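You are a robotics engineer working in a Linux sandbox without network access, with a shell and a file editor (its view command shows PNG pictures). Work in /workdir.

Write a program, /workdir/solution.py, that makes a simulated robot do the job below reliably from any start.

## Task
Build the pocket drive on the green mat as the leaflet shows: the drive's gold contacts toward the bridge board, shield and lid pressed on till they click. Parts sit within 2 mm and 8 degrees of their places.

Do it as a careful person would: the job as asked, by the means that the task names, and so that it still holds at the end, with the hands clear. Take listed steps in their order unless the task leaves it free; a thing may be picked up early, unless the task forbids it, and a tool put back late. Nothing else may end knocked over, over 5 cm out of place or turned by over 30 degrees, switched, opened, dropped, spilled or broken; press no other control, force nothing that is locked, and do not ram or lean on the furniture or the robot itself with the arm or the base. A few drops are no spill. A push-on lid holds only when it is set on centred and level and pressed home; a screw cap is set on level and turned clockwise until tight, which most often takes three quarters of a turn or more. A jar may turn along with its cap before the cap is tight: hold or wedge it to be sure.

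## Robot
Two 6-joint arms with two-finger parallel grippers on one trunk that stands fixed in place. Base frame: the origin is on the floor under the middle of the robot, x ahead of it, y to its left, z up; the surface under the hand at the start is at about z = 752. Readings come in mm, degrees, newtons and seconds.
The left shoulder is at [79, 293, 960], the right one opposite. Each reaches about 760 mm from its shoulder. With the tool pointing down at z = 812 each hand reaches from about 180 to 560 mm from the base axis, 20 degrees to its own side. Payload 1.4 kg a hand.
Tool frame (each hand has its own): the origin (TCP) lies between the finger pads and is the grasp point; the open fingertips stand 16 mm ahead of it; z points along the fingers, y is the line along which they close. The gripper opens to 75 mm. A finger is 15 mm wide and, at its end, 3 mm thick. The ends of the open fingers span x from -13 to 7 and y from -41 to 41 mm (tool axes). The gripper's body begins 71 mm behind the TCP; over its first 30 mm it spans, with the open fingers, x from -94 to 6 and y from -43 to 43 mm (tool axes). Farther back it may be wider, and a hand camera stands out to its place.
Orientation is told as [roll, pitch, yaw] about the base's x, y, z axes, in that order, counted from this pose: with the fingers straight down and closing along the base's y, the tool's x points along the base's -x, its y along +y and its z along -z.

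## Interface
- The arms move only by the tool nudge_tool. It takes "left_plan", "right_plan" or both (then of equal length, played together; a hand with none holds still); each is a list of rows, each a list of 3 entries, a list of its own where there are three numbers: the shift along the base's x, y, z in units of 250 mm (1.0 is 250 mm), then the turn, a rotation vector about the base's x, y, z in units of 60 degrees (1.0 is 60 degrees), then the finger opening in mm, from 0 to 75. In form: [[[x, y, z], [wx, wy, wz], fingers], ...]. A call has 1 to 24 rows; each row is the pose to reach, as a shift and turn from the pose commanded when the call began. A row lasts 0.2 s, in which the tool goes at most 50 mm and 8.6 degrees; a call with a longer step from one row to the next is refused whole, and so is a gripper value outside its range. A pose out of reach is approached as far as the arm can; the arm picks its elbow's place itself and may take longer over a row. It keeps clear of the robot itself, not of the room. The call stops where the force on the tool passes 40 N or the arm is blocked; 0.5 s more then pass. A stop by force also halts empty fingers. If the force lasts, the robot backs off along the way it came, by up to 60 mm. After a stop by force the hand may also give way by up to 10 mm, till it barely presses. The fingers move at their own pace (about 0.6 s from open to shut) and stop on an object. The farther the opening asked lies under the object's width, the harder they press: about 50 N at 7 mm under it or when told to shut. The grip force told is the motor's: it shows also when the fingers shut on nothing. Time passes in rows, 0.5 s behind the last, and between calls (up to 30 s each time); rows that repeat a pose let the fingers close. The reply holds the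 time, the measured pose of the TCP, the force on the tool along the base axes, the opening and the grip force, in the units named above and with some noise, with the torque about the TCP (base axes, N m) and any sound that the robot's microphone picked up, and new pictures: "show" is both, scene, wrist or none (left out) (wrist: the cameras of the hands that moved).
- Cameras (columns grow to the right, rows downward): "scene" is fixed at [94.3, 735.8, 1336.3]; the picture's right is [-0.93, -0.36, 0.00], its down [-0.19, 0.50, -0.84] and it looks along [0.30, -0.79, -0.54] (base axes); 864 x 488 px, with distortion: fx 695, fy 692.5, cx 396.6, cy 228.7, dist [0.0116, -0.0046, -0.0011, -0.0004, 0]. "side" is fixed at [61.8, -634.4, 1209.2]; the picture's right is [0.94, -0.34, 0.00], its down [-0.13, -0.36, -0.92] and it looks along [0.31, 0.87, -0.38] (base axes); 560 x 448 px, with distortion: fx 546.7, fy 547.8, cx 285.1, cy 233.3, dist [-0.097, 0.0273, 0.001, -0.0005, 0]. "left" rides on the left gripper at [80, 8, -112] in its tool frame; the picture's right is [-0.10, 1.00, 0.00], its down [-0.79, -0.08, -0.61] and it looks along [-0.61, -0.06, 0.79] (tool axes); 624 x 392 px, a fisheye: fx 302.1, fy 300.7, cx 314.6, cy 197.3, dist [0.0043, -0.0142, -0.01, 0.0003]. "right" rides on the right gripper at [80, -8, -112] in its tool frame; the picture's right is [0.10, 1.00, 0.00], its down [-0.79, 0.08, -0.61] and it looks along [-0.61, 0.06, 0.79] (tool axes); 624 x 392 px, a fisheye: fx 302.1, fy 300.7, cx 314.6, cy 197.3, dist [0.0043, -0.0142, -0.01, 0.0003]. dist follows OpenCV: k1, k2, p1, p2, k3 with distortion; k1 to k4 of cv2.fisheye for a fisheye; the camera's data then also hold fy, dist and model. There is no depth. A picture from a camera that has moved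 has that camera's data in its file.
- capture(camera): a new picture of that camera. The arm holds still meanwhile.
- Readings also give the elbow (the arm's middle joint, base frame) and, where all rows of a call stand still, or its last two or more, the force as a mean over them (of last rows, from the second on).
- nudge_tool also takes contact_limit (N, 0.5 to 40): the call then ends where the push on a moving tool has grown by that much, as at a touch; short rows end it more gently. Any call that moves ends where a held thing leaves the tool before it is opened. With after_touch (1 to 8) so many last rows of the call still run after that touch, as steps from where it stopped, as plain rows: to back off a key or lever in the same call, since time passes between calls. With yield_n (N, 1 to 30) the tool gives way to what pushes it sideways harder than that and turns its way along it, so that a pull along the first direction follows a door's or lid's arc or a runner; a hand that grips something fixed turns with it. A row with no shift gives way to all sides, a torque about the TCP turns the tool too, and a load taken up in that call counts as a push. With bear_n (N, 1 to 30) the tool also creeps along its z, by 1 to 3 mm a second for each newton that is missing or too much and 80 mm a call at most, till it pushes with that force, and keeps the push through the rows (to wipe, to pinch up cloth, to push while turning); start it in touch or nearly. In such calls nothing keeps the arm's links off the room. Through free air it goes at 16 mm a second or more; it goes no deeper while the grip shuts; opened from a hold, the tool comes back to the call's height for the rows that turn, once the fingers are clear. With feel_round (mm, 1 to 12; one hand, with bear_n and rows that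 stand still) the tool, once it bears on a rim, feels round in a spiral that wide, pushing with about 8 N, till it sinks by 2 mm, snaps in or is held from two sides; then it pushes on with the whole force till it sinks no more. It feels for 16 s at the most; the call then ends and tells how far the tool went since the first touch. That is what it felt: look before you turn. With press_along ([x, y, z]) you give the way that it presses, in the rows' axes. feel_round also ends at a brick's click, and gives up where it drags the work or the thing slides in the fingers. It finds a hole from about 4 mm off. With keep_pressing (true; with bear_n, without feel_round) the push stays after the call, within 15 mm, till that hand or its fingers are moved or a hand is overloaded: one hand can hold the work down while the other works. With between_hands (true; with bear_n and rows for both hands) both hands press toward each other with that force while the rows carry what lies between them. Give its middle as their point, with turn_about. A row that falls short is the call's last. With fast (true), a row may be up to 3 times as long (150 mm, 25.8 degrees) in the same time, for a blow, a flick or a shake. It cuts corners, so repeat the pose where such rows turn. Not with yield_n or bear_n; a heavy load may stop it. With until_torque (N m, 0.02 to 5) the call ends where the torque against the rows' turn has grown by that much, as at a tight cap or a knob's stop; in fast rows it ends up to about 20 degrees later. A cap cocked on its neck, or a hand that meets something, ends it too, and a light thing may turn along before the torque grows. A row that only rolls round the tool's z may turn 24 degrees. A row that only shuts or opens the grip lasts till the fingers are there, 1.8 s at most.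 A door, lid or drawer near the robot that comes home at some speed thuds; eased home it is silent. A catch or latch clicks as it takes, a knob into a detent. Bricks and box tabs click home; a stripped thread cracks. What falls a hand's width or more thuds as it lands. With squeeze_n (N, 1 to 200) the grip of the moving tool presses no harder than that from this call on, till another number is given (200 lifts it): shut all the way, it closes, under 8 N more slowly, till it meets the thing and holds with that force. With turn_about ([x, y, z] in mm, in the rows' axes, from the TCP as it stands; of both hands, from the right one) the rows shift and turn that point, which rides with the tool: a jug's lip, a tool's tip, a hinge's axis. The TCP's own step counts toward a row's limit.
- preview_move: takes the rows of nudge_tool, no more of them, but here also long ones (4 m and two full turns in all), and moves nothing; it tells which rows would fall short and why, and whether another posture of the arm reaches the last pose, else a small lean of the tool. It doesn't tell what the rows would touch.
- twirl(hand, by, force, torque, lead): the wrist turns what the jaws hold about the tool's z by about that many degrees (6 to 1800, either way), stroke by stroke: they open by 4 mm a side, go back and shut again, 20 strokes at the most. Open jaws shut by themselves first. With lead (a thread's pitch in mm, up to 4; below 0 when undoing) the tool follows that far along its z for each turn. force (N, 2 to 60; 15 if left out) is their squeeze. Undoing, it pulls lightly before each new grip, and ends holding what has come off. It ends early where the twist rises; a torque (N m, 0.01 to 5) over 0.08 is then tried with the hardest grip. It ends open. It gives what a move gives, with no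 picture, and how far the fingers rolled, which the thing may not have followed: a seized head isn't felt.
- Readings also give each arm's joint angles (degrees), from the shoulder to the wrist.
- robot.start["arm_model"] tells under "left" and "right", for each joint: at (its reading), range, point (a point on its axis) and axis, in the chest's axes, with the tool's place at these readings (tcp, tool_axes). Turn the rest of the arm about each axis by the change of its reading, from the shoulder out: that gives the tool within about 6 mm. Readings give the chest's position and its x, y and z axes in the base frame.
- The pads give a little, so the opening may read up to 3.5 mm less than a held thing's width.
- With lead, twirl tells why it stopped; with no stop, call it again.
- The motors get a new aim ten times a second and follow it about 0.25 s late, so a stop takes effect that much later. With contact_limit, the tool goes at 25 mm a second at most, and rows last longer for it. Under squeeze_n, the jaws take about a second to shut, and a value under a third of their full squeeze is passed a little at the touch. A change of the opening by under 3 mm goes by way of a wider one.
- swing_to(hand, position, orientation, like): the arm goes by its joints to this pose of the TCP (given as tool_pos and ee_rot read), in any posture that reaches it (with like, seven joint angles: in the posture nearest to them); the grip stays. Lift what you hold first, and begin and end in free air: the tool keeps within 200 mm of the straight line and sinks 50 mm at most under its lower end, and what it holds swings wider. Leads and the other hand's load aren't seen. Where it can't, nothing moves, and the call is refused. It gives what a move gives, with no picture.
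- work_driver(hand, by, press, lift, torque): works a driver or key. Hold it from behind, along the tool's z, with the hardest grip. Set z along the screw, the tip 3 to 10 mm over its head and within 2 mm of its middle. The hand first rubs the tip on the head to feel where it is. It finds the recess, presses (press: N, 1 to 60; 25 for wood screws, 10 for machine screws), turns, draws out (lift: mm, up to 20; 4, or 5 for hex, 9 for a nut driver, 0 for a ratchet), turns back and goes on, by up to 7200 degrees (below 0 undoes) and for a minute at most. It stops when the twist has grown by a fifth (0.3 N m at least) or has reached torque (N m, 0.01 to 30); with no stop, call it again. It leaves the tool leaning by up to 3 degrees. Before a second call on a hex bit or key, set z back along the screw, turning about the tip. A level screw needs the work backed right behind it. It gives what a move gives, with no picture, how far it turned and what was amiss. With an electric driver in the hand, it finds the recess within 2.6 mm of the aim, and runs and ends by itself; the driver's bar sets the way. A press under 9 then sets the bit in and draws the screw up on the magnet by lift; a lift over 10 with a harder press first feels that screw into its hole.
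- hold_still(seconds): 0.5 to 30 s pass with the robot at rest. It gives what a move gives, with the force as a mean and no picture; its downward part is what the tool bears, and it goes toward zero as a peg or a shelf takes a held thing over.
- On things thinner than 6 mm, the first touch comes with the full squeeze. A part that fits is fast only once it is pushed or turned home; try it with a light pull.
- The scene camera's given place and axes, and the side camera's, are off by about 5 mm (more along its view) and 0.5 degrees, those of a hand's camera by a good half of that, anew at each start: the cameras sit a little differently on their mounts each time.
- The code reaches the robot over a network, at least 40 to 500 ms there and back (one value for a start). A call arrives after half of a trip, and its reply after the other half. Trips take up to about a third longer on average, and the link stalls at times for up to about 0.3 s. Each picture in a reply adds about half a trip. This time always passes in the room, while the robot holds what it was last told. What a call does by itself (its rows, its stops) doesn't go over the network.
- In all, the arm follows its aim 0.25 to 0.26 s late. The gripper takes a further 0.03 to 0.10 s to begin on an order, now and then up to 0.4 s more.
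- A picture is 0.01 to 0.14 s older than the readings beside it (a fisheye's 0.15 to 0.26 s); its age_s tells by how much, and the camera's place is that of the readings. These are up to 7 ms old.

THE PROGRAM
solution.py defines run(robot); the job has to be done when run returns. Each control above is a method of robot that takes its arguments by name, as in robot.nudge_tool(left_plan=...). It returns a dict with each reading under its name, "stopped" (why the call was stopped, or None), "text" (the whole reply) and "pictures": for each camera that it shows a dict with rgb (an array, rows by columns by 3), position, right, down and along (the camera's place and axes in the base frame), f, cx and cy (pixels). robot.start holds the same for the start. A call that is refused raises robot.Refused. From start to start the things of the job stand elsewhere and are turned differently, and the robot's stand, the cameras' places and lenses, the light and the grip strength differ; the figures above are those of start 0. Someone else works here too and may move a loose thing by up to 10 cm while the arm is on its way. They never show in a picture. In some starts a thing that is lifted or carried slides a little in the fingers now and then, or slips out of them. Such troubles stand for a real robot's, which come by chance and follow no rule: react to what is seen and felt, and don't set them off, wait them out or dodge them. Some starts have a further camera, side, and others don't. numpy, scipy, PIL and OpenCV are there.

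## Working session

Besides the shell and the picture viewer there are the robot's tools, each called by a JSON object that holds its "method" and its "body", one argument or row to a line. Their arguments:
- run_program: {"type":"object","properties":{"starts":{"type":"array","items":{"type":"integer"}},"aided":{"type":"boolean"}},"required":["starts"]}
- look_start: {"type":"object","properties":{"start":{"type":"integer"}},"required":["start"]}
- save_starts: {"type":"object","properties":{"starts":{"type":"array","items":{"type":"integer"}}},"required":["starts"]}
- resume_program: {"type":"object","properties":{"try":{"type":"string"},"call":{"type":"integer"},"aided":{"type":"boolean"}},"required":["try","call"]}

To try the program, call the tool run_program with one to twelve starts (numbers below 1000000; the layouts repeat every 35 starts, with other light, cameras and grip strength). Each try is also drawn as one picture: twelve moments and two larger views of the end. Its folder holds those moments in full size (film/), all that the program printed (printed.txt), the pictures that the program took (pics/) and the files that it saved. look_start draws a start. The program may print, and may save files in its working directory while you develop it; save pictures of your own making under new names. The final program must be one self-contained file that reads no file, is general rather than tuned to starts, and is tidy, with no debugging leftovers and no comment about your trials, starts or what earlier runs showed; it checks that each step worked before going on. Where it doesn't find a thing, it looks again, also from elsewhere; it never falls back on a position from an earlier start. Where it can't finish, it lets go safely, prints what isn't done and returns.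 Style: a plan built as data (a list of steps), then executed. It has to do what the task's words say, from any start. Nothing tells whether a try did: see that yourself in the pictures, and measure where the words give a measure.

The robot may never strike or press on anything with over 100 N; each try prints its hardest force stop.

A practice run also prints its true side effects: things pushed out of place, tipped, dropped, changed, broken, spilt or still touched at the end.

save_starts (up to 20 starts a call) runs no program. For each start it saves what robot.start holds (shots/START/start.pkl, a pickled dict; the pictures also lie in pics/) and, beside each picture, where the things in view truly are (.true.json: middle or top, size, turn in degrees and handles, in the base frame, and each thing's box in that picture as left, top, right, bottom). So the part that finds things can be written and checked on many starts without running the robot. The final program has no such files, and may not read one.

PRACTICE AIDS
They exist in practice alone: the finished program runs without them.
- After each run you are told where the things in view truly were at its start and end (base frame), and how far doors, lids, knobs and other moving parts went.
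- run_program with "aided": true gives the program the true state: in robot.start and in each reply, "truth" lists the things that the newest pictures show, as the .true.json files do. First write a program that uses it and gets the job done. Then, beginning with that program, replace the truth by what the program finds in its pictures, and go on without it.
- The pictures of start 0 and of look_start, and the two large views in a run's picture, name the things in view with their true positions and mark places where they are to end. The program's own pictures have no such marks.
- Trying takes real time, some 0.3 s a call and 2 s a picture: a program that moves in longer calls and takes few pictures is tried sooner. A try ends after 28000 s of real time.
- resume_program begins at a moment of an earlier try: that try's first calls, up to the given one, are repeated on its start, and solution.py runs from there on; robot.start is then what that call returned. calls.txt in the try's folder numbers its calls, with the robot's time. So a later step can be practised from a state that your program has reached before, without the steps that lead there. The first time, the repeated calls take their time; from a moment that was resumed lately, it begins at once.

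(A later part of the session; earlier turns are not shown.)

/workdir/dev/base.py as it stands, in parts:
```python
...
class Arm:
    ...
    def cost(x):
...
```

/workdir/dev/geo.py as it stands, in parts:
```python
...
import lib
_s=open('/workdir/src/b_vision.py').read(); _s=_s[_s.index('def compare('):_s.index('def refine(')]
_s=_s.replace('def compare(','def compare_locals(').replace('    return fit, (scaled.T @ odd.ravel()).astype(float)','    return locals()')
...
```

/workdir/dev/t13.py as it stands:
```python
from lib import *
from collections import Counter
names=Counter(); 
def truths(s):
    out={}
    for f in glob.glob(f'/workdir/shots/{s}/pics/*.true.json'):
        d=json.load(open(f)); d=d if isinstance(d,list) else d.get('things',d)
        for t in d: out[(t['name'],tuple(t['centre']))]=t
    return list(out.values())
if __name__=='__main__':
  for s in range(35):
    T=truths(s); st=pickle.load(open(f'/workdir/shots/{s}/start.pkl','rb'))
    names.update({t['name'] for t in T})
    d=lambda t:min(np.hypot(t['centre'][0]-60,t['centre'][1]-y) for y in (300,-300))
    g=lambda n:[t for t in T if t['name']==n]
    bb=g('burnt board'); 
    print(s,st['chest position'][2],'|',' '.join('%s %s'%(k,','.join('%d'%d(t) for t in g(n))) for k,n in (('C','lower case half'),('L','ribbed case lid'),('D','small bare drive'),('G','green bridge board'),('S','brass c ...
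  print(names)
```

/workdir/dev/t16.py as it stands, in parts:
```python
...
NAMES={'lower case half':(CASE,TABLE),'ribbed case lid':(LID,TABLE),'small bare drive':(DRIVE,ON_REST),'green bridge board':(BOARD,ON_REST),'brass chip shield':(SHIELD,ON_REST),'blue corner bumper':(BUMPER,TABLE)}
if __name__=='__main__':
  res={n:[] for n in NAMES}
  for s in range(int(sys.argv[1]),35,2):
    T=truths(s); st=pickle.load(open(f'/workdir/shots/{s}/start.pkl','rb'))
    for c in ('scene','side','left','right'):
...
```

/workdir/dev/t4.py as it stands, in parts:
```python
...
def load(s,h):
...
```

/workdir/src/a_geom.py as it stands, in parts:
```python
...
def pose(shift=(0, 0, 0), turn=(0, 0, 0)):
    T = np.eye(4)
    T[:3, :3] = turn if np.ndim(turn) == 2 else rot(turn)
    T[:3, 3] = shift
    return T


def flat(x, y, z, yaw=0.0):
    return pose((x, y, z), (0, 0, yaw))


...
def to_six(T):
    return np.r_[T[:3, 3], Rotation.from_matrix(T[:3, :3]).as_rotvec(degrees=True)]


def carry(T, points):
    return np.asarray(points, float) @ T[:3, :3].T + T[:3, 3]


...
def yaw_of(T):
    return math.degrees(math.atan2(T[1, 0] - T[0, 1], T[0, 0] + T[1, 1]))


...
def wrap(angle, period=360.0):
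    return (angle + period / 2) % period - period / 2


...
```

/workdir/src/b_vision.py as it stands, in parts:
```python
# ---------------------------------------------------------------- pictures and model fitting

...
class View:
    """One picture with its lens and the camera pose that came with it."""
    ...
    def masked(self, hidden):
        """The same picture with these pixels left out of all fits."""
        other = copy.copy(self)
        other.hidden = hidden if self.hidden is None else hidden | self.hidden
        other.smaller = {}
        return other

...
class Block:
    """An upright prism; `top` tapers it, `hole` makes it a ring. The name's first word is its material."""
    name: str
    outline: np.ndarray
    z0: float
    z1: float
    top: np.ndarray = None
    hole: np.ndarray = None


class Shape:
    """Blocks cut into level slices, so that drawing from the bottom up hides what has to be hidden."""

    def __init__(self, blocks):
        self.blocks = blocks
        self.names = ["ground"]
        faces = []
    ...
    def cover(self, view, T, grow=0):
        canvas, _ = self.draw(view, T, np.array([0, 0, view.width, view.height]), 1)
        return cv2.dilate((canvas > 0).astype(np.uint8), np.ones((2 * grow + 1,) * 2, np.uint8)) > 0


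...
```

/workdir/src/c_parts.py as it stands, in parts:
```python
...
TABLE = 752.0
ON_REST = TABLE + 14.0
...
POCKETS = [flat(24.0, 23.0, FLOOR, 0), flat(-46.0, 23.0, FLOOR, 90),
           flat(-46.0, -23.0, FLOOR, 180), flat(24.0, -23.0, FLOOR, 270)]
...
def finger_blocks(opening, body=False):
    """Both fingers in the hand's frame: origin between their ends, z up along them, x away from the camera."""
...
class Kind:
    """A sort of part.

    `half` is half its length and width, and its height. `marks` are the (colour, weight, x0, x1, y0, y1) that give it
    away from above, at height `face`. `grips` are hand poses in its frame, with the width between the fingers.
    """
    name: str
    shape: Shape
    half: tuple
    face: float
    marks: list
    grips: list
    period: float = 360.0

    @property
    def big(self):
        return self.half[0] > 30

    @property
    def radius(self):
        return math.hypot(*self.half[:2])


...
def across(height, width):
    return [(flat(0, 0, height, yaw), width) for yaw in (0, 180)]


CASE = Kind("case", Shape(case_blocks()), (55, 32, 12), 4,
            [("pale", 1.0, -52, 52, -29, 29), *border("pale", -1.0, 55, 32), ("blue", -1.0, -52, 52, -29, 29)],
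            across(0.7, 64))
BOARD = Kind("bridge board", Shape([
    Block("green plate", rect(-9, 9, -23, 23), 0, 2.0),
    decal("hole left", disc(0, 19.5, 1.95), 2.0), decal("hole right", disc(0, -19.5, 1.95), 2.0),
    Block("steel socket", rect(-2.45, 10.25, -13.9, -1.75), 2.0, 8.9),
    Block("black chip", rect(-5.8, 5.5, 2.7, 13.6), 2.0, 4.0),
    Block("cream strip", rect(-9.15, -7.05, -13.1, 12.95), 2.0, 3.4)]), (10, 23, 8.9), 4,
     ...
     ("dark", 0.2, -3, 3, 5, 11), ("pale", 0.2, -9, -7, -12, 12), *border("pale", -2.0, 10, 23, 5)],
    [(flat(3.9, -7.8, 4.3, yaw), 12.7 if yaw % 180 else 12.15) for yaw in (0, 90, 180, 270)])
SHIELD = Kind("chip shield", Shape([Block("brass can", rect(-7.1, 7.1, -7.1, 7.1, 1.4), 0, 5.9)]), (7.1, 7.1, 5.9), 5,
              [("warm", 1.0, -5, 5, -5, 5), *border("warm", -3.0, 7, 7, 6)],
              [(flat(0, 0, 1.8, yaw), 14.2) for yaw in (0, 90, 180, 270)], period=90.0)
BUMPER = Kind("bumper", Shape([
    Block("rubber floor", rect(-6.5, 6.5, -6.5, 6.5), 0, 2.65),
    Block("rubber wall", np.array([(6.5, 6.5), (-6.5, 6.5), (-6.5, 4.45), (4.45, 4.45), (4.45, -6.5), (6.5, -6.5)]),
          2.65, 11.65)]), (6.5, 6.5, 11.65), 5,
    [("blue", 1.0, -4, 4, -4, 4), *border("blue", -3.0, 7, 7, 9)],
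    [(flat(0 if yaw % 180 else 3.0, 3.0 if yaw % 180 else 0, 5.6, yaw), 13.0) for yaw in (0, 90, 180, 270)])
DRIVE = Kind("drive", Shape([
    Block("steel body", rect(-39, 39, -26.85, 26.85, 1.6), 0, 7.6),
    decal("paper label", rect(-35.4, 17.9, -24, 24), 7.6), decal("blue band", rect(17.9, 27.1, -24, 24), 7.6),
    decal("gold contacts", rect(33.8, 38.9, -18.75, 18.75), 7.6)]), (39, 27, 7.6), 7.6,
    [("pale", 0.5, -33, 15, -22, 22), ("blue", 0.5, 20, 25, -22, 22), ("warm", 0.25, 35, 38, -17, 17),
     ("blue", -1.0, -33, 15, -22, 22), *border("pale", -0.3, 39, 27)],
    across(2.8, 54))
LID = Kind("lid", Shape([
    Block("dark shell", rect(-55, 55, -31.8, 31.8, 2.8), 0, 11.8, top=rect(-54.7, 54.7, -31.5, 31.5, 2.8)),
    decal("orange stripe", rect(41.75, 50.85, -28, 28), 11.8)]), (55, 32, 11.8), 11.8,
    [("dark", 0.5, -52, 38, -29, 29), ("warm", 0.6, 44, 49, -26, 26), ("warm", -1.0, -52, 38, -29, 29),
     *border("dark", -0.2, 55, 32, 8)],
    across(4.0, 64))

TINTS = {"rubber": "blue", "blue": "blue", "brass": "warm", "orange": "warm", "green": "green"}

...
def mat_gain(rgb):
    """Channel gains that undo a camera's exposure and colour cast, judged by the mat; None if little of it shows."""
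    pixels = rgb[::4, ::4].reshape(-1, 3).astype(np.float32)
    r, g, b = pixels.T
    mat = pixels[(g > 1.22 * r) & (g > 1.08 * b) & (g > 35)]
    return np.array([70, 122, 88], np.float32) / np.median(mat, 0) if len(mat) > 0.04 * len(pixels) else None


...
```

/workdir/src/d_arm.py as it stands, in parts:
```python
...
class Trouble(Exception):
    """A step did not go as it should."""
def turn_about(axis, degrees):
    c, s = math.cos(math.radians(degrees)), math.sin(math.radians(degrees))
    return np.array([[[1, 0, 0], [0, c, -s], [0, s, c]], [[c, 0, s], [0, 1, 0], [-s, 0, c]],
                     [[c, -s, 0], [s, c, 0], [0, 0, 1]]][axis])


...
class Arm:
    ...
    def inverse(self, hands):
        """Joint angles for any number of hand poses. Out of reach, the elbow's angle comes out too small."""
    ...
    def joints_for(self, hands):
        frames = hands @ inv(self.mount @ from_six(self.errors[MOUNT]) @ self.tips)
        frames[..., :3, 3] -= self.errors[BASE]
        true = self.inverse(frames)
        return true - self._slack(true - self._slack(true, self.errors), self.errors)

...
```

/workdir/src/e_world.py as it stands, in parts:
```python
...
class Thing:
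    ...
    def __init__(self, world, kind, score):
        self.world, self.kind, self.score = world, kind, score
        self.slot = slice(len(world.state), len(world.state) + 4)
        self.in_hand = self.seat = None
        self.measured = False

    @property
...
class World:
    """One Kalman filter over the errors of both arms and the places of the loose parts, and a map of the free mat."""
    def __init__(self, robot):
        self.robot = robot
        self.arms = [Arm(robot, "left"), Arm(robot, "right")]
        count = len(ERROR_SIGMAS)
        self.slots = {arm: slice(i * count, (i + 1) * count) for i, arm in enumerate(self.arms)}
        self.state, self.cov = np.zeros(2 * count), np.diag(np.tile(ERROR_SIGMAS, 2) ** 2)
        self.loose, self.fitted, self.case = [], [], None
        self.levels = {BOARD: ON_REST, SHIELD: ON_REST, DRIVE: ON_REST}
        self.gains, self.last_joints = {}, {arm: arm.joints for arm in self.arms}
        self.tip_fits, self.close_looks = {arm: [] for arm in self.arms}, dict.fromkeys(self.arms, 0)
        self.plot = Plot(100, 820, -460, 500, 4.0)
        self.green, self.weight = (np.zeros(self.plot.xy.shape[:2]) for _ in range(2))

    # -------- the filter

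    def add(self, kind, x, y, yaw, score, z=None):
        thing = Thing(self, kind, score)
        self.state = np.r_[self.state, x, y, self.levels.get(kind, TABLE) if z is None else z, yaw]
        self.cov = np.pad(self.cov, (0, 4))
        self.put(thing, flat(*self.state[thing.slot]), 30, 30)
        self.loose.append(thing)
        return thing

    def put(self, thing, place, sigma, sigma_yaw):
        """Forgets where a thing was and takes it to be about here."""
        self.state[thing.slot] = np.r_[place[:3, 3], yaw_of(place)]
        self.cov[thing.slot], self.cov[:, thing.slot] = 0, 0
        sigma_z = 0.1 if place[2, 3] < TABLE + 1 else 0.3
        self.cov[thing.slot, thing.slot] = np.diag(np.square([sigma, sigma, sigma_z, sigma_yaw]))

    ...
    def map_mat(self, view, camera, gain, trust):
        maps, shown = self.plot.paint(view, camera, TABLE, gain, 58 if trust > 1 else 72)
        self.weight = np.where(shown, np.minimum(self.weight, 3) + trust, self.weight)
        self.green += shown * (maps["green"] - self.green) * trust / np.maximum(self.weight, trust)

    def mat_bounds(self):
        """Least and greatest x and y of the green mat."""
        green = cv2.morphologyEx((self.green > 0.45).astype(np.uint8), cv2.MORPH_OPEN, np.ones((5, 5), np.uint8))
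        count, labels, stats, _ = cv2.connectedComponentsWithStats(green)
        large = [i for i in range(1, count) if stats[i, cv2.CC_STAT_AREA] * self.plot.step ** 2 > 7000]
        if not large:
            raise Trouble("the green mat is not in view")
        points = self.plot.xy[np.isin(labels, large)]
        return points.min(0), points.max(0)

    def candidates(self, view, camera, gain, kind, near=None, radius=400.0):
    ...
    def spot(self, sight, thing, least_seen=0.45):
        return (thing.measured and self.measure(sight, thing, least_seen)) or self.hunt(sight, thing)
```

View /workdir/view/s2.png

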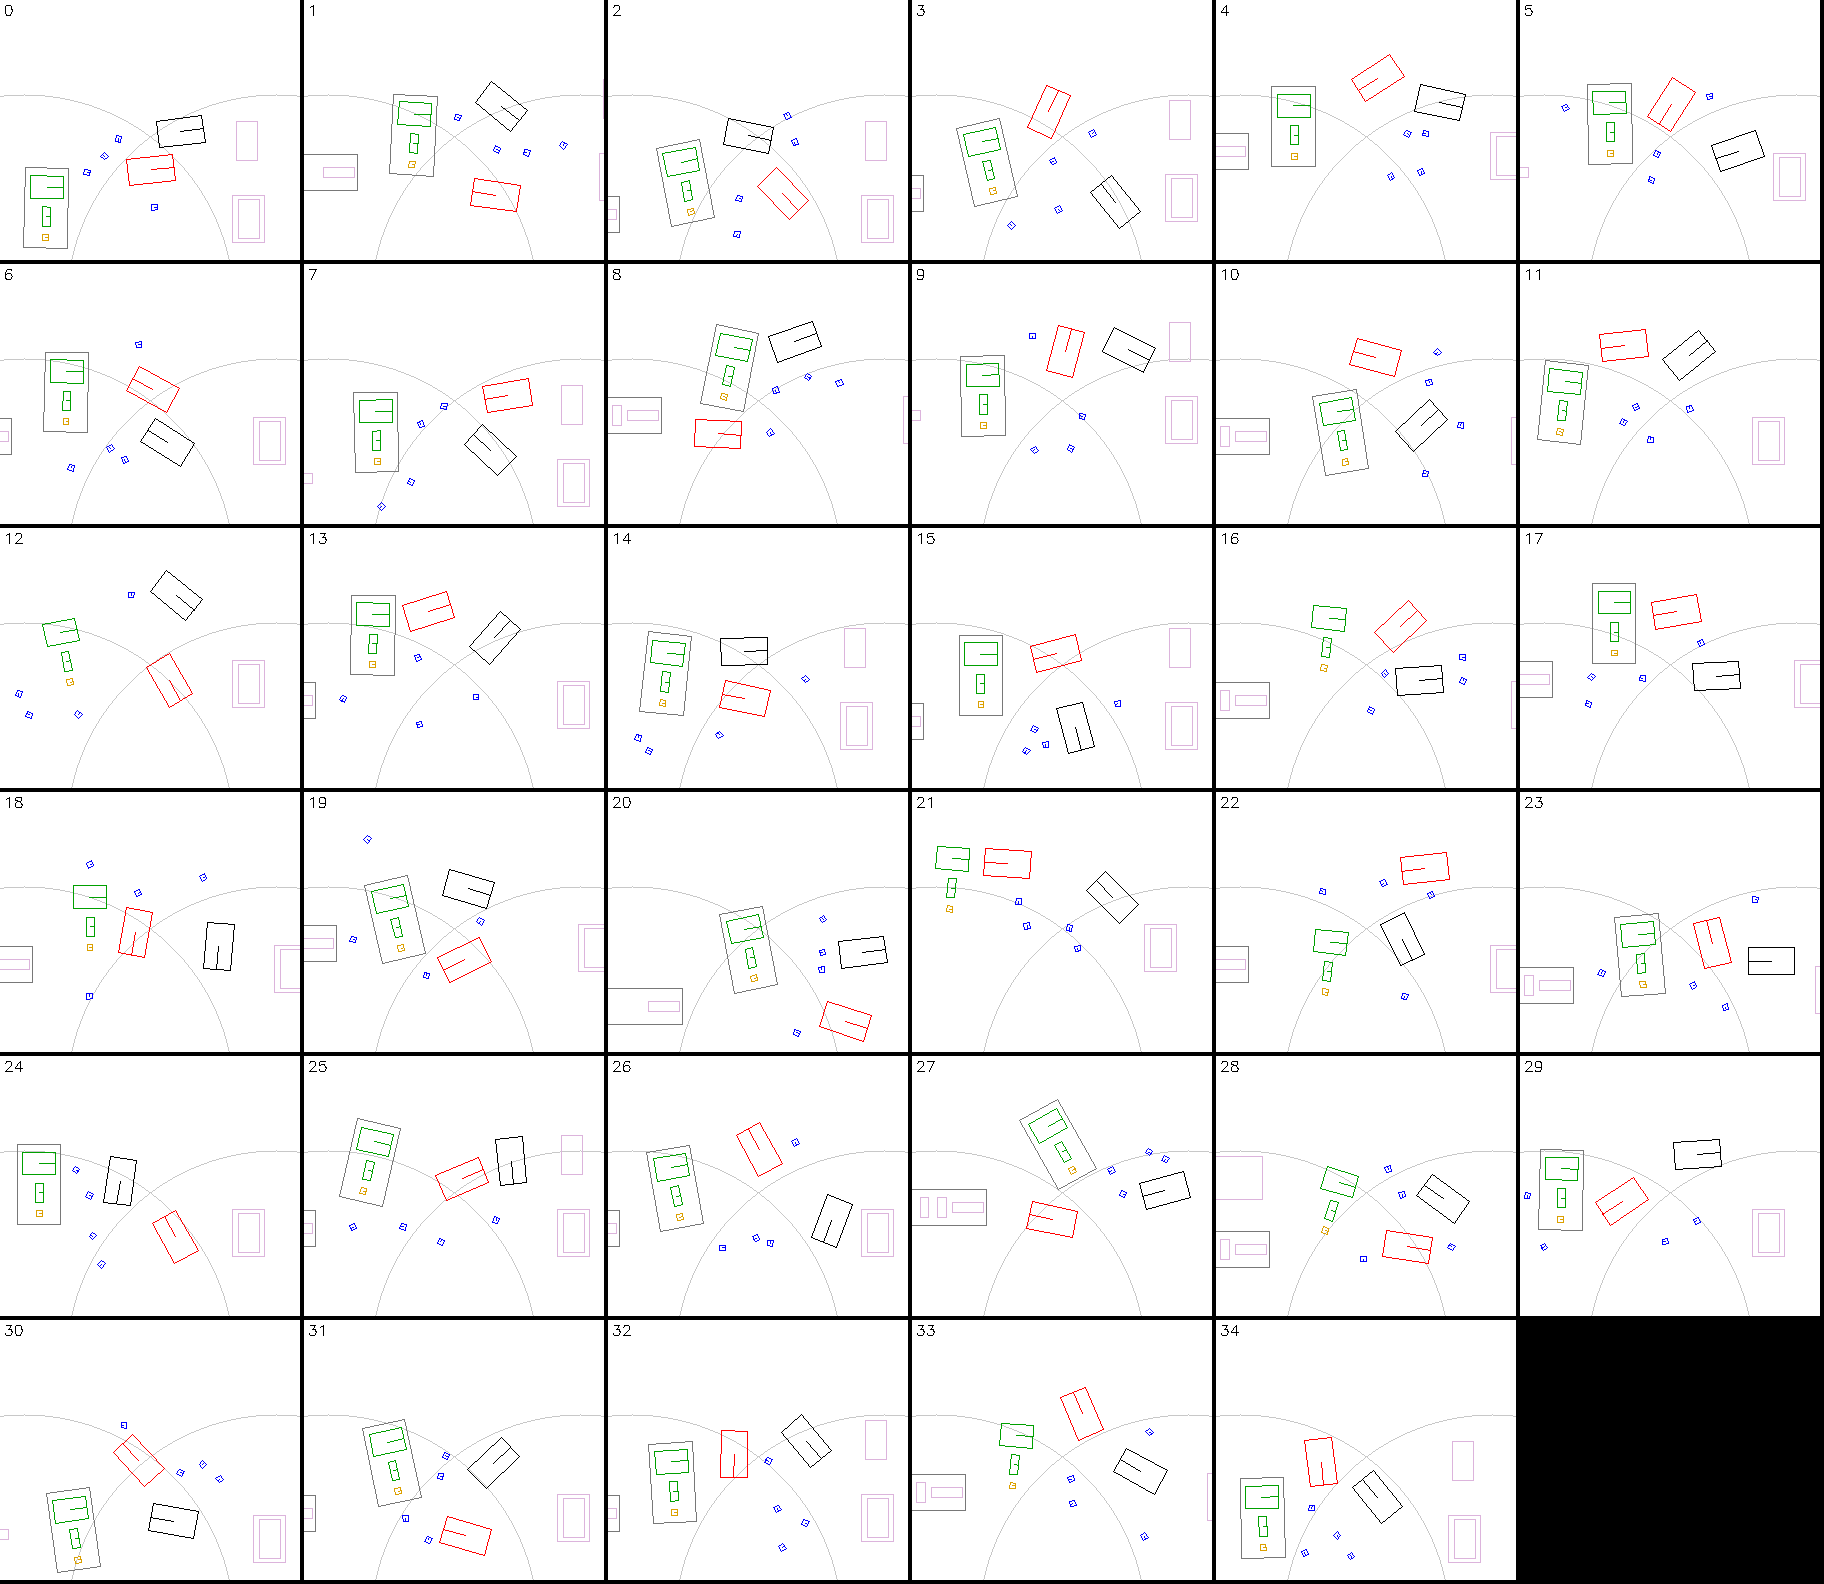

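```bash
cd /workdir && python - <<'E'
import re
p='src/c_parts.py'; s=open(p).read()
s=s.replace('''    [(flat(3.9, -7.8, 4.3, yaw), 12.7 if yaw % 180 else 12.15) for yaw in (0, 90, 180, 270)])''',
'''    [(flat(3.9, -7.8, 4.4 if yaw % 180 else 5.0, yaw), 12.7 if yaw % 180 else 12.15) for yaw in (0, 90, 180, 270)])''')
s=s.replace("[(flat(0, 0, 1.8, yaw), 14.2)","[(flat(0, 0, 2.3, yaw), 14.2)")
s=s.replace('''    [(flat(0 if yaw % 180 else 3.0, 3.0 if yaw % 180 else 0, 5.6, yaw), 13.0) for yaw in (0, 90, 180, 270)])''',
'''    [(flat(0 if yaw % 180 else 3.0, 3.0 if yaw % 180 else 0, z, yaw), 13.0) for yaw in (0, 90, 180, 270) for z in (2.5, 5.6)])''')
s=s.replace("    across(2.8, 54))","    across(2.8, 53.7))").replace("    across(4.0, 64))","    across(4.0, 63.6))")
s=s.replace('''TINTS = {''','''# Where each sort of part may sit in the case, and how far above its seat it first meets what guides it.
SEATS = {BOARD: [flat(42.35, 0, 3.2)], SHIELD: [flat(42.2, 8.15, 5.2, yaw) for yaw in (0, 90, 180, 270)],
         BUMPER: POCKETS, DRIVE: [flat(-11.0, 0, 3.95)], LID: [flat(0, 0, 4.9)]}
ENTRY = {BOARD: 4.4, SHIELD: 2.0, BUMPER: 1.9, DRIVE: 9.0, LID: 8.0}
COUNTS = {CASE: 1, LID: 1, BOARD: 1, DRIVE: 1, SHIELD: 1, BUMPER: 4}
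# The black board on which the bridge board, shield and drive come: its place in the bridge board's frame, its half size.
TRAY = (flat(0, 20, TABLE - ON_REST), (52, 95, 11))

TINTS = {''')
open(p,'w').write(s)

p='src/b_vision.py'; s=open(p).read()
s=s.replace('''    hole: np.ndarray = None

''','''    hole: np.ndarray = None

    def at(self, T):
        """The same block after a level move."""
        outline, top, hole = (None if ring is None else ring @ T[:2, :2].T + T[:2, 3]
                              for ring in (self.outline, self.top, self.hole))
        return Block(self.name, outline, self.z0 + T[2, 3], self.z1 + T[2, 3], top, hole)

''',1)
open(p,'w').write(s)
E
cat > src/f_plan.py <<'E'


# ---------------------------------------------------------------- choosing arms, grips and places

PITCHES = (0, 8, -8, 16, -16, 24, -24, 32, 38)
PICK_GAP, RELEASE_GAP = 12.0, 5.5
DETOUR = 6.0
# Corners of the gripper's body and of the camera, in the hand's frame.
BULK = np.array([(x, y, 87.0) for x in (-6, 94) for y in (-43, 43)] + [(-100, y, 108.0) for y in (-28, 28)])


def finger_points(opening):
    """Points on the lower part of both fingers, in the hand's frame."""
    points = []
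    for z in (0, 1, 3, 5, 8, 12, 18, 25):
        back, thickness = np.interp(z, (0, 1, 25), (4.8, 6.7, 26.9)), np.interp(z, (0, 1, 25), (2.3, 2.7, 7.5))
        for share in np.linspace(0, 1, 6):
            outer = thickness + share * (min(thickness, 3) - thickness)
            points += [(share * (back + 5.5) - 5.5, s * (opening / 2 + y), z) for s in (1, -1) for y in (0, outer)]
    return np.array(points)


def hits(points, boxes, margin):
    """For each set of points, whether one lies in or under a box, given as (pose of its foot, half size and height)."""
    touched = np.zeros(points.shape[:-2], bool)
    for T, half in boxes:
        local = carry(inv(T), points)
        touched |= ((np.abs(local[..., :2]) < np.add(half[:2], margin)).all(-1) & (local[..., 2] < half[2] + margin)).any(-1)
    return touched


def block_box(block):
    low, high = block.outline.min(0), block.outline.max(0)
    return flat(*(low + high) / 2, 0), (*(high - low) / 2, block.z1)


class Grips:
    """All ways to hold a kind of part. Those that lean or are off centre cost more; they serve to reach farther."""

    def __init__(self, kind):
        slides = (0, 14, -14, 28, -28, 40, -40)[:(5 if kind is DRIVE else 7) if kind.big else 1]
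        ways = [(T @ pose((slide, 0, 5.5 * abs(math.sin(math.radians(pitch)))), (0, -pitch, 0)), width,
                 (pitch / 9) ** 2 + (slide / 16) ** 2 + T[2, 3] / 10, abs(pitch) <= 8 and abs(slide) <= 14)
                for T, width in kind.grips for pitch in PITCHES for slide in slides]
        self.poses, self.widths, self.costs, self.exact = map(np.array, zip(*ways))

    def fingers(self, gap):
        return np.array([carry(T, finger_points(min(75.0, width + gap))) for T, width in zip(self.poses, self.widths)])


@dataclass
class Move:
    """One arm takes a part by a grip to a goal: a spot on the mat or, if `seat` is given, a seat in the case."""
    cost: float
    arm: Arm
    thing: Thing
    grip: np.ndarray
    width: float
    goal: np.ndarray
    seat: np.ndarray = None


class Planner:
    def __init__(self, world):
        self.world = world
        self.grips = {kind: Grips(kind) for kind in COUNTS}

    def strain(self, arm, hands):
        """Cost of true hand poses: 0 well within reach, infinite out of it or too near the leaflet's stand."""
        room = arm.room(hands)
        bulk = hands[..., :3, :3] @ BULK.T + hands[..., :3, 3:]
        clear = (bulk[..., 0, :] - 0.4 * (bulk[..., 2, :] - TABLE) < self.world.mat_bounds()[1][0] + 30).all(-1)
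        return np.where((room > 3) & clear, np.square(np.maximum(0, 14 - room) / 7), np.inf)

    def pick_costs(self, arm, thing):
        """Cost of each grip on a thing where it lies."""
        grips, place = self.grips[thing.kind], thing.place
        boxes = [(t.place, t.kind.half) for t in self.world.loose if t is not thing and t.measured]
        boxes += self.world.fixtures if place[2, 3] < TABLE + 5 else []
        fingers = carry(place, grips.fingers(PICK_GAP))
        crowding = 2.0 * hits(fingers, boxes, 5.0) + 30.0 * hits(fingers, boxes, 1.0)
        return grips.costs + crowding + self.strain(arm, place @ grips.poses)

    def seat_costs(self, kind, seat):
        """Cost of each grip at a seat: the fingers have to find room, and the camera has to see the case."""
        grips = self.grips[kind]
        earlier = list(SEATS)[:list(SEATS).index(kind)]
        blocks = CASE.shape.blocks + [b.at(T) for k in earlier for T in SEATS[k][:COUNTS[k]] for b in k.shape.blocks]
        boxes = [block_box(block) for block in blocks]
        fingers = carry(seat, np.concatenate([grips.fingers(0), grips.fingers(RELEASE_GAP)], 1))
        hidden = np.maximum(0, inv(seat @ grips.poses)[:, 0, 3]) / 12
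        return np.where(grips.exact & ~hits(fingers, boxes, 0.5), hidden + 1.5 * hits(fingers, boxes, 1.5), np.inf)

    def carry_costs(self, arm, kind, costs, goals):
        """Cost of each goal with each grip; only the cheapest grips are worked out."""
        chosen = [i for i in np.argsort(costs)[:16] if np.isfinite(costs[i])]
        total = np.full((len(goals), len(costs)), np.inf)
        for i in chosen:
            total[:, i] = costs[i] + self.strain(arm, goals @ self.grips[kind].poses[i])
        return total

    def best_move(self, thing, goals, extra=0.0, grip_costs=0.0):
        """The cheapest move of a thing to one of these goals, each with its extra cost."""
        grips, moves = self.grips[thing.kind], []
        for arm in self.world.arms:
            costs = self.carry_costs(arm, thing.kind, self.pick_costs(arm, thing) + grip_costs, goals)
            costs += np.reshape(extra, (-1, 1)) + 0.3 * (arm is not self.world.active)
            goal, grip = np.unravel_index(costs.argmin(), costs.shape)
            moves.append(Move(costs[goal, grip], arm, thing, grips.poses[grip], grips.widths[grip], goals[goal]))
        return min(moves, key=lambda move: move.cost)

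    def free_spots(self, thing):
        """Poses on the mat where a thing would lie with room for the fingers round it, and how cramped they are."""
        world, kind = self.world, thing.kind
        room, (low, high) = world.free_room(thing), world.mat_bounds()
        spots = np.array([flat(x, y, TABLE, yaw) for x in np.arange(low[0] + 30, high[0] - 30, 18)
                          for y in np.arange(low[1] + 30, high[1] - 30, 18) for yaw in range(0, 360, 30)])
        outline = np.array([(x * kind.half[0], y * kind.half[1], 0, 1) for x in np.linspace(-1, 1, 7) for y in (-1, 0, 1)])
        cells = np.round(((spots @ outline.T)[:, :2] - world.plot.corner[:, None]) / world.plot.step).astype(int)
        least = room[np.clip(cells[:, 0], 0, room.shape[0] - 1), np.clip(cells[:, 1], 0, room.shape[1] - 1)].min(1)
        return spots[least >= 16], np.square(np.maximum(0, 34 - least[least >= 16]) / 12)

    def onward_costs(self, kind, spots, goals, grip_costs):
        """For each spot, the least cost of taking a part from there to one of the goals."""
        best = np.full(len(spots), np.inf)
        for arm in self.world.arms:
            at_goal = np.min([self.grips[kind].costs + costs + self.strain(arm, goal @ self.grips[kind].poses)
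                              for goal, costs in zip(goals, grip_costs)], 0)
            best = np.minimum(best, self.carry_costs(arm, kind, at_goal, spots).min(1))
        return best

    def by_way_of_mat(self, thing, goals, grip_costs):
        """The move to a free spot from which the goals are best reached; failing that, to a handier spot."""
        spots, cramped = self.free_spots(thing)
        if not len(spots):
            raise Trouble(f"no room on the mat for the {thing.kind.name}")
        handy = [self.strain(arm, spots @ self.grips[thing.kind].poses[0]) for arm in self.world.arms]
        onward = np.minimum(self.onward_costs(thing.kind, spots, goals, grip_costs), 30 + np.minimum(handy, 10).sum(0))
        move = self.best_move(thing, spots, cramped + onward + norm(spots[:, :2, 3] - thing.place[:2, 3], axis=1) / 300)
        move.cost += DETOUR
        return move

    def toward_seat(self, things, seats):
        """The next move that gets one of these things into one of these seats."""
        kind = things[0].kind
        goals, grip_costs = [self.world.case.place @ seat for seat in seats], [self.seat_costs(kind, s) for s in seats]
        moves = []
        for thing in things:
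            for seat, goal, costs in zip(seats, goals, grip_costs):
                moves.append(self.best_move(thing, goal[None], grip_costs=costs))
                moves[-1].seat = seat
        if min(move.cost for move in moves) > DETOUR:
            moves += [self.by_way_of_mat(thing, goals, grip_costs) for thing in things]
        move = min(moves, key=lambda move: move.cost)
        if not np.isfinite(move.cost):
            raise Trouble(f"the {kind.name} is out of reach")
        return move

    def site_costs(self, sites, todo):
        """For each pose of the case, about what the work that is left would cost. `todo` holds (kind, seats) pairs."""
        total = np.zeros(len(sites))
        for kind, seats in todo:
            things = [t for t in self.world.loose if t.kind is kind and t.measured]
            best = np.full(len(sites), np.inf)
            for seat in seats:
                at_seat = self.seat_costs(kind, seat)
                for arm in self.world.arms:
                    direct = np.min([self.pick_costs(arm, t) for t in things] + [self.grips[kind].costs + DETOUR], 0)
                    best = np.minimum(best, self.carry_costs(arm, kind, direct + at_seat, sites @ seat).min(1))
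            total += best
        return total

    def toward_site(self, todo):
        """The next move of the case toward a good place to build, or None if it may stay."""
        case = self.world.case
        spots, cramped = self.free_spots(case)
        costs = self.site_costs(np.concatenate([case.place[None], spots]), todo)
        stay, costs = costs[0], costs[1:] + cramped
        if stay <= costs.min(initial=np.inf) + 2 * DETOUR and np.isfinite(stay):
            return None
        if not np.isfinite(costs).any():
            raise Trouble("there is no free place within reach for the case")
        move = self.best_move(case, spots, costs)
        if move.cost > costs.min() + 40:
            best = np.argsort(costs)[:12]
            move = self.by_way_of_mat(case, spots[best], costs[best] - costs.min())
        if not np.isfinite(move.cost):
            raise Trouble("the case is out of reach")
        return None if stay <= move.cost + DETOUR / 2 and np.isfinite(stay) else move

    def viewpoint(self, arm, point, distance, unlike=None):
        """(cost, hand pose) from which the arm's camera sees a point well, if possible turned away from a yaw."""
        eye, hands, costs = inv(arm.tips)[:3, 3], [], []
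        for pitch in (0, 12, 24, -12):
            for slant in (16, 25):
                ray = np.array([math.sin(math.radians(slant)), 0, -math.cos(math.radians(slant))])
                for yaw in range(0, 360, 15):
                    turn = turn_about(2, yaw) @ turn_about(1, -pitch)
                    hands.append(pose(point - turn @ (eye + distance * ray), turn))
                    hands[-1][2, 3] = max(hands[-1][2, 3], CARRY_HEIGHT + 4)
                    alike = 0 if unlike is None else max(0, 70 - abs(wrap(yaw - unlike))) / 15
                    costs.append((pitch / 12) ** 2 + slant / 30 + alike)
        hands = np.array(hands)
        joints = arm.joints_for(hands)
        costs = costs + self.strain(arm, hands) + np.abs(joints - arm.joints).mean(1) / 40 + np.abs(joints[:, 5]) / 150
        return costs.min() + 1.0 * (arm is not self.world.active), hands[costs.argmin()]
E
python - <<'E'
p='/workdir/src/e_world.py'; s=open(p).read()
s=s.replace('''        self.in_hand = self.seat = None
        self.measured = False
''','''        self.shape, self.in_hand, self.seat = kind.shape, None, None
        self.measured = False
''')
s=s.replace('''        self.loose, self.fitted, self.case = [], [], None
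''','''        self.loose, self.fitted, self.fixtures = [], [], []
        self.active, self.bounds = None, None
''')
s=s.replace('''    # -------- the filter
''','''    @property
    def case(self):
        return next((t for t in self.loose if t.kind is CASE and t.measured), None)

    # -------- the filter
''')
s=s.replace('''        self.green += shown * (maps["green"] - self.green) * trust / np.maximum(self.weight, trust)
''','''        self.green += shown * (maps["green"] - self.green) * trust / np.maximum(self.weight, trust)
        self.bounds = None
''')
s=s.replace('''        """Least and greatest x and y of the green mat."""
''','''        """Least and greatest x and y of the green mat."""
        if self.bounds is not None:
            return self.bounds
''')
s=s.replace('''        return points.min(0), points.max(0)
''','''        self.bounds = points.min(0), points.max(0)
        return self.bounds

    def footprint(self, place, half, margin=0.0):
        local = (self.plot.xy - place[:2, 3]) @ place[:2, :2]
        return (np.abs(local) < np.add(half[:2], margin)).all(-1)

    def free_room(self, mover):
        """For each cell of the map, how far the bare mat reaches round it once this thing is lifted."""
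        free = cv2.medianBlur((self.green > 0.5).astype(np.uint8), 3) > 0
        if mover.place[2, 3] < TABLE + 5:
            free |= self.footprint(mover.place, mover.kind.half, 12)
        for place, half in self.fixtures + [(t.place, t.kind.half) for t in self.loose if t is not mover and t.measured]:
            free &= ~self.footprint(place, half, 2)
        return cv2.distanceTransform(np.pad(free, 1).astype(np.uint8), cv2.DIST_L2, 5)[1:-1, 1:-1] * self.plot.step
''')
open(p,'w').write(s)
E
cat > dev/t25.py <<'E'
from t16 import *
class Fake: pass
def fake_world(s):
    T=truths(s); rb=Fake(); rb.start=st=pickle.load(open(f'/workdir/shots/{s}/start.pkl','rb'))
    w=World(rb)
    for c in ('scene','side'):
        v=View(st['pictures'][c]); g=mat_gain(v.rgb)
        if g is not None: w.map_mat(v,v.told,g,1.0)
    for a in w.arms:
        v=View(st['pictures'][a.name]); g=mat_gain(v.rgb)
        if g is not None: w.map_mat(v.masked(Shape(finger_blocks(75,True)).cover(v,a.tips,6)),v.told,g,1.0)
    lo,hi=w.mat_bounds(); hi[1]=min(hi[1],lo[1]+500)
    w.green[:]=((w.plot.xy>lo)&(w.plot.xy<hi)).all(-1); w.bounds=None
    for t in T:
        if t['name'] in NAMES:
            k,z=NAMES[t['name']]; th=w.add(k,*t['centre'][:2],t['yaw'],2); th.measured=True
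            if k is BOARD: w.fixtures=[(th.place@TRAY[0],TRAY[1])]
    return w
def desc(m):
    g=to_six(m.grip); return '%s%s(p%d,%.0f)'%(m.thing.kind.name[:2],m.arm.name[0].upper(),round(np.degrees(np.arcsin(m.grip[2,0]))),m.cost)+('' if m.seat is not None else '>%d,%d,%d'%(*m.goal[:2,3],yaw_of(m.goal)))
if __name__=='__main__':
  for s in range(int(sys.argv[1]),35,2):
    w=fake_world(s); P=Planner(w); t0=time.time(); out=[]
    todo=[(k,SEATS[k]) for k in (BOARD,SHIELD)]+[(BUMPER,[p]) for p in POCKETS]+[(k,SEATS[k]) for k in (DRIVE,LID)]
    try:
        for i in range(4):
            m=P.toward_site(todo)
            if m is None: break
            out.append(desc(m)); w.put(w.case,m.goal,1,1); w.active=m.arm
        t1=time.time()-t0
        left=list(POCKETS)
        for k,seats in todo:
            for i in range(4):
                m=P.toward_seat([t for t in w.loose if t.kind is k],left if k is BUMPER else seats); out.append(desc(m)); w.active=m.arm
                if m.seat is not None:
                    w.loose.remove(m.thing); left=[p for p in left if p is not m.seat]; break
                w.put(m.thing,m.goal,1,1)
            else: out.append('LOOP')
    except Trouble as e: out.append('TROUBLE '+str(e))
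    print(s,' '.join(out),'%.0f/%.0fs'%(t1,time.time()-t0),flush=True)
E
cd dev && (python t25.py 0 > /tmp/o0 & python t25.py 1 > /tmp/o1; wait; sort -n /tmp/o0 /tmp/o1)
```

```text
0 brL(p0,1) chL(p0,2) buL(p0,1) buL(p0,1) buL(p8,1) buL(p0,7)>286,-14,0 buR(p0,1) drL(p0,1) liR(p0,1) 4/10s
1 caL(p0,7)>362,-40,-150 brL(p0,1) chL(p0,2) buR(p0,1) buR(p0,1) buR(p0,1) buL(p-8,4) drL(p0,0) liR(p8,1) 8/13s
2 brL(p0,1) chL(p0,2) buL(p0,1) buR(p0,1) buR(p0,1) buR(p0,3) drL(p0,1) liL(p0,0) 4/9s
3 caL(p16,11)>386,-40,-30 brL(p0,1) chL(p0,2) buL(p0,1) buL(p0,1) buL(p0,1) buR(p8,2) drL(p0,1) liL(p0,0) 8/13s
4 caL(p32,22)>404,34,180 brL(p0,1) chL(p0,2) buL(p0,1) buR(p0,1) buL(p0,3) buR(p-8,4) drL(p0,1) liR(p0,1) 8/13s
5 caR(p-16,11)>364,-34,150 brL(p0,1) chL(p0,2) buL(p0,1) buL(p0,1) buL(p0,1) buR(p-8,8)>490,-124,-90 buR(p0,1) drL(p0,1) liR(p0,1) 8/14s
6 caL(p0,8)>442,60,-30 brL(p0,1) chL(p0,2) buL(p0,1) buL(p0,1) buL(p0,1) buL(p32,20)>532,96,-120 buL(p0,1) drL(p0,1) liL(p0,0) 8/15s
7 caR(p0,7)>310,34,180 brL(p0,1) chL(p0,2) buL(p0,1) buL(p0,1) buR(p8,2) buR(p-8,4) drL(p0,1) liL(p0,0) 9/15s
8 brL(p8,2) chL(p0,2) buL(p0,1) buR(p8,4) buR(p-8,4) buR(p0,7)>410,-86,59 buL(p0,1) TROUBLE the drive is out of reach 4/11s
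9 caL(p24,23)>442,42,-120 brL(p0,1) chL(p0,2) buL(p0,1) buL(p0,1) buR(p0,1) buL(p32,20)>496,-30,-150 buR(p0,1) drL(p0,1) liR(p16,12)>406,-102,-120 liL(p0,1) 10/18s
10 caR(p24,20)>488,-234,-90 brR(p0,1) chR(p0,2) buR(p0,1) buR(p0,1) buR(p0,1) buR(p16,11)>560,-162,180 buR(p8,1) drR(p8,3) liR(p0,0) 10/18s
11 caL(p-16,17)>328,124,-120 brL(p0,1) chL(p0,2) buL(p0,1) buL(p0,1) buL(p0,1) buR(p8,2) drL(p0,1) liL(p32,20)>472,-2,-120 liL(p0,0) 9/16s
12 brL(p-8,2) chL(p8,3) buL(p0,1) buL(p8,1) buL(p8,5) buL(p38,25)>518,-82,-59 buR(p0,1) drL(p0,1) liR(p32,22)>518,62,-120 liL(p0,1) 4/11s
13 caL(p24,19)>380,44,-120 brL(p0,1) chL(p0,2) buL(p0,1) buL(p0,1) buR(p0,1) buL(p0,3) drL(p-8,2) liR(p0,1) 9/16s
14 brL(p-8,2) chL(p8,3) buL(p0,1) buL(p0,1) buL(p0,1) buR(p8,3) drL(p0,1) liL(p-8,4) 4/10s
15 caR(p0,7)>418,46,150 brL(p0,1) chL(p0,2) buL(p0,1) buL(p0,1) buL(p0,3) buL(p-8,3) drL(p0,0) liL(p0,0) 12/19s
16 caR(p0,15)>344,78,-120 brL(p-8,2) chL(p0,2) buR(p0,1) buR(p0,1) buR(p8,1) buL(p8,2) TROUBLE the drive is out of reach 10/19s
17 caL(p38,36)>400,2,180 brL(p8,2) chL(p0,2) buL(p0,1) buL(p0,1) buR(p0,1) buL(p0,3) TROUBLE the drive is out of reach 11/17s
18 caL(p0,8)>362,-16,-120 brL(p0,1) chL(p0,2) buL(p0,1) buR(p16,12)>560,-124,-90 buR(p0,1) buL(p24,14)>488,20,-30 buL(p0,1) buL(p32,20)>470,20,-59 buR(p0,1) drL(p0,1) liR(p0,1) 10/22s
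19 brL(p0,2) chL(p0,2) buL(p0,1) buL(p0,1) buR(p0,2) buL(p38,26)>504,48,-120 buL(p0,1) drL(p0,10)>468,12,-150 drL(p0,0) liR(p24,15)>540,-114,119 liR(p0,0) 4/12s
20 brR(p0,2) chR(p0,2) buR(p0,1) buR(p0,1) buR(p0,3) buR(p-8,11)>238,-98,-150 buR(p-8,4) drL(p0,8)>364,-116,-150 drR(p-8,1) liR(p-8,1) 4/12s
21 TROUBLE the case is out of reach 4/5s
22 TROUBLE the case is out of reach 4/4s
23 brR(p0,1) chR(p0,2) buR(p0,1) buR(p0,1) buR(p0,1) buL(p-8,2) drL(p0,8)>286,-48,0 drR(p0,1) liR(p0,0) 4/12s
24 brL(p-8,2) chL(p8,3) buL(p0,1) buL(p0,1) buL(p8,1) buL(p8,3) drL(p0,0) liL(p8,1) 4/10s
25 caR(p0,13)>442,-26,119 brL(p0,2) chL(p0,2) buL(p0,1) buL(p0,1) buR(p0,1) buL(p0,7)>334,136,150 buR(p0,1) TROUBLE the drive is out of reach 11/18s
26 caR(p24,14)>438,38,-30 brL(p0,1) chL(p0,2) buL(p0,1) buL(p0,1) buL(p0,1) buR(p24,15)>438,-52,-150 buL(p0,1) drL(p0,1) liR(p0,1) 10/17s
27 brR(p24,15)>396,-88,-59 brL(p0,1) chL(p-16,13)>450,-70,-59 chR(p8,3) buR(p0,1) buR(p8,1) buR(p0,3) buR(p8,3) drL(p32,24)>378,-106,-120 drL(p0,0) liR(p0,1) 4/12s
28 brL(p8,2) chR(p0,2) buR(p0,1) buR(p0,1) buL(p8,2) buR(p0,3) drL(p0,1) liR(p0,7)>454,-176,89 liR(p0,0) 5/12s
29 brL(p8,5) chL(p8,3) buL(p0,1) buL(p0,1) buL(p-8,1) buL(p8,3) drL(p0,0) liR(p-8,9)>420,-46,59 liL(p0,1) 4/12s
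30 brL(p0,2) chL(p-8,10)>256,74,-30 chL(p8,3) buR(p0,1) buR(p0,1) buR(p0,8)>400,-88,119 buL(p8,2) buL(p0,10)>526,92,-120 buL(p8,3) drL(p0,1) liL(p0,0) 4/13s
31 caR(p0,7)>338,6,-59 brL(p0,1) chL(p0,2) buL(p0,1) buL(p0,1) buL(p0,1) buL(p8,1) drL(p0,1) liR(p0,1) 9/17s
32 caL(p0,6)>318,38,180 brL(p0,1) chL(p0,2) buL(p0,1) buL(p0,1) buL(p0,1) buR(p0,1) drL(p0,1) liR(p0,1) 9/15s
33 caR(p16,15)>344,-110,29 brL(p0,3) chL(p8,3) buR(p0,1) buR(p0,1) buR(p0,1) buR(p0,1) drL(p0,1) liR(p0,1) 10/18s
34 brL(p0,1) chL(p0,2) buL(p0,1) buL(p0,1) buL(p-8,2) buL(p0,3) drL(p0,0) liL(p0,0) 5/12s
```

```bash
cd /workdir/dev && cat > t26.py <<'E'
from t25 import *
def slack(arm,hands):
    turn=hands[...,:3,:3]; x,y,z=np.moveaxis(hands[...,:3,3]+turn@WRIST-arm.base,-1,0)
    sw=np.arctan2(y,x); out=np.cos(sw)*turn[...,0,2]+np.sin(sw)*turn[...,1,2]; pitch=np.arctan2(out,turn[...,2,2])+np.pi
    r=np.hypot(x,y)-20-74*np.sin(pitch); z=z-74*np.cos(pitch)
    j=arm.inverse(hands); ok=np.delete(np.minimum(j-LIMITS[:,0],LIMITS[:,1]-j),2,-1).min(-1)>3
    return np.where(ok,516.24-np.hypot(r,z),-99)
for s in range(35):
    w=fake_world(s)
    for t in w.loose:
        if not t.kind.big: continue
        res=[]
        for skew,roll in ((0,0),(0,4),(0,7),(8,0),(15,0),(8,4)):
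            H=np.array([T@flat(sl,0,0,k*skew)@pose((0,0,0),(r*roll,0,0))@pose((0,0,5.5*abs(math.sin(math.radians(p)))),(0,-p,0)) for T,_ in t.kind.grips for p in PITCHES for sl in ((-28,0,28) if t.kind is DRIVE else (-40,0,40)) for k in (1,-1) for r in (1,-1)])
            S=np.array([slack(a,t.place@H) for a in w.arms]); i=np.unravel_index(S.argmax(),S.shape)
            res.append('%4.0f(%s%d)'%(S.max(),'LR'[i[0]],round(np.degrees(np.arcsin(H[i[1]][2,0])))))
            if not skew and not roll and S.max()>30: break
        else: print(s,t.kind.name,t.place[:2,3],round(yaw_of(t.place)),w.mat_bounds()[1],' '.join(res))
E
python t26.py; ls ../runs/006_start15/pics | grep png | tr '\n' ' '
```

```text
8 drive [587.  57.] -101 [712. 196.]   -1(R38)   12(R38)   22(R38)   12(R38)   21(R38)   23(R38)
8 lid [601. -88.] -70 [712. 196.]    0(L38)   11(L38)   18(L38)   10(L38)   17(L38)   18(L38)
11 case [591. 109.] 96 [664. 336.]   25(L-24)   41(L38)   54(L38)   46(L-24)   57(L38)   60(L-24)
13 drive [580. 193.] -91 [656. 272.]   14(L38)   32(L38)   45(L38)   34(L-24)   52(L-24)   50(L-24)
16 drive [571.  88.] -96 [652. 180.]    6(L38)   23(L38)   36(L38)   26(L-24)   44(L-24)   42(L-24)
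17 case [586. -15.] 100 [720. 240.]   20(L38)   34(L38)   44(L38)   34(L38)   44(L38)   46(L38)
17 drive [608. 132.] -90 [720. 240.]  -12(L38)    5(L38)   18(L38)    9(L-24)   26(L-24)   24(L-24)
21 case [615. 129.] 86 [708. 344.]  -28(L38)  -11(L38)    2(L38)   -8(L-24)    9(L-24)    8(L38)
21 drive [627. 260.] -94 [708. 344.]  -36(L0)  -18(L16)   -4(L16)  -23(L38)   -6(L-24)   -6(L38)
22 case [ 603. -140.] 96 [656. 248.]  -19(R38)   -2(R38)   11(R38)    1(R-24)   18(R-24)   16(R38)
25 drive [581. 189.] -103 [692. 292.]   -1(L0)   17(L0)   31(L16)   13(L38)   31(L-24)   31(L38)
000_left.png 000_right.png 000_scene.png 000_side.png 008_right.png 009_right.png 011_right.png 012_right.png 013_right.png 015_right.png 128_right.png 130_right.png 131_right.png 132_right.png 134_right.png 135_right.png 136_right.png 137_right.png 141_right.png 143_right.png 144_right.png 145_right.png 146_right.png 148_right.png 149_right.png 150_right.png 156_left.png 157_left.png 159_left.png 160_left.png 161_left.png 162_left.png 166_left.png 167_left.png 168_left.png 169_left.png 171_left.png 172_left.png 173_left.png 174_left.png 178_left.png 179_left.png 180_left.png 182_left.png 183_left.png 184_left.png 185_left.png 186_left.png 
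```

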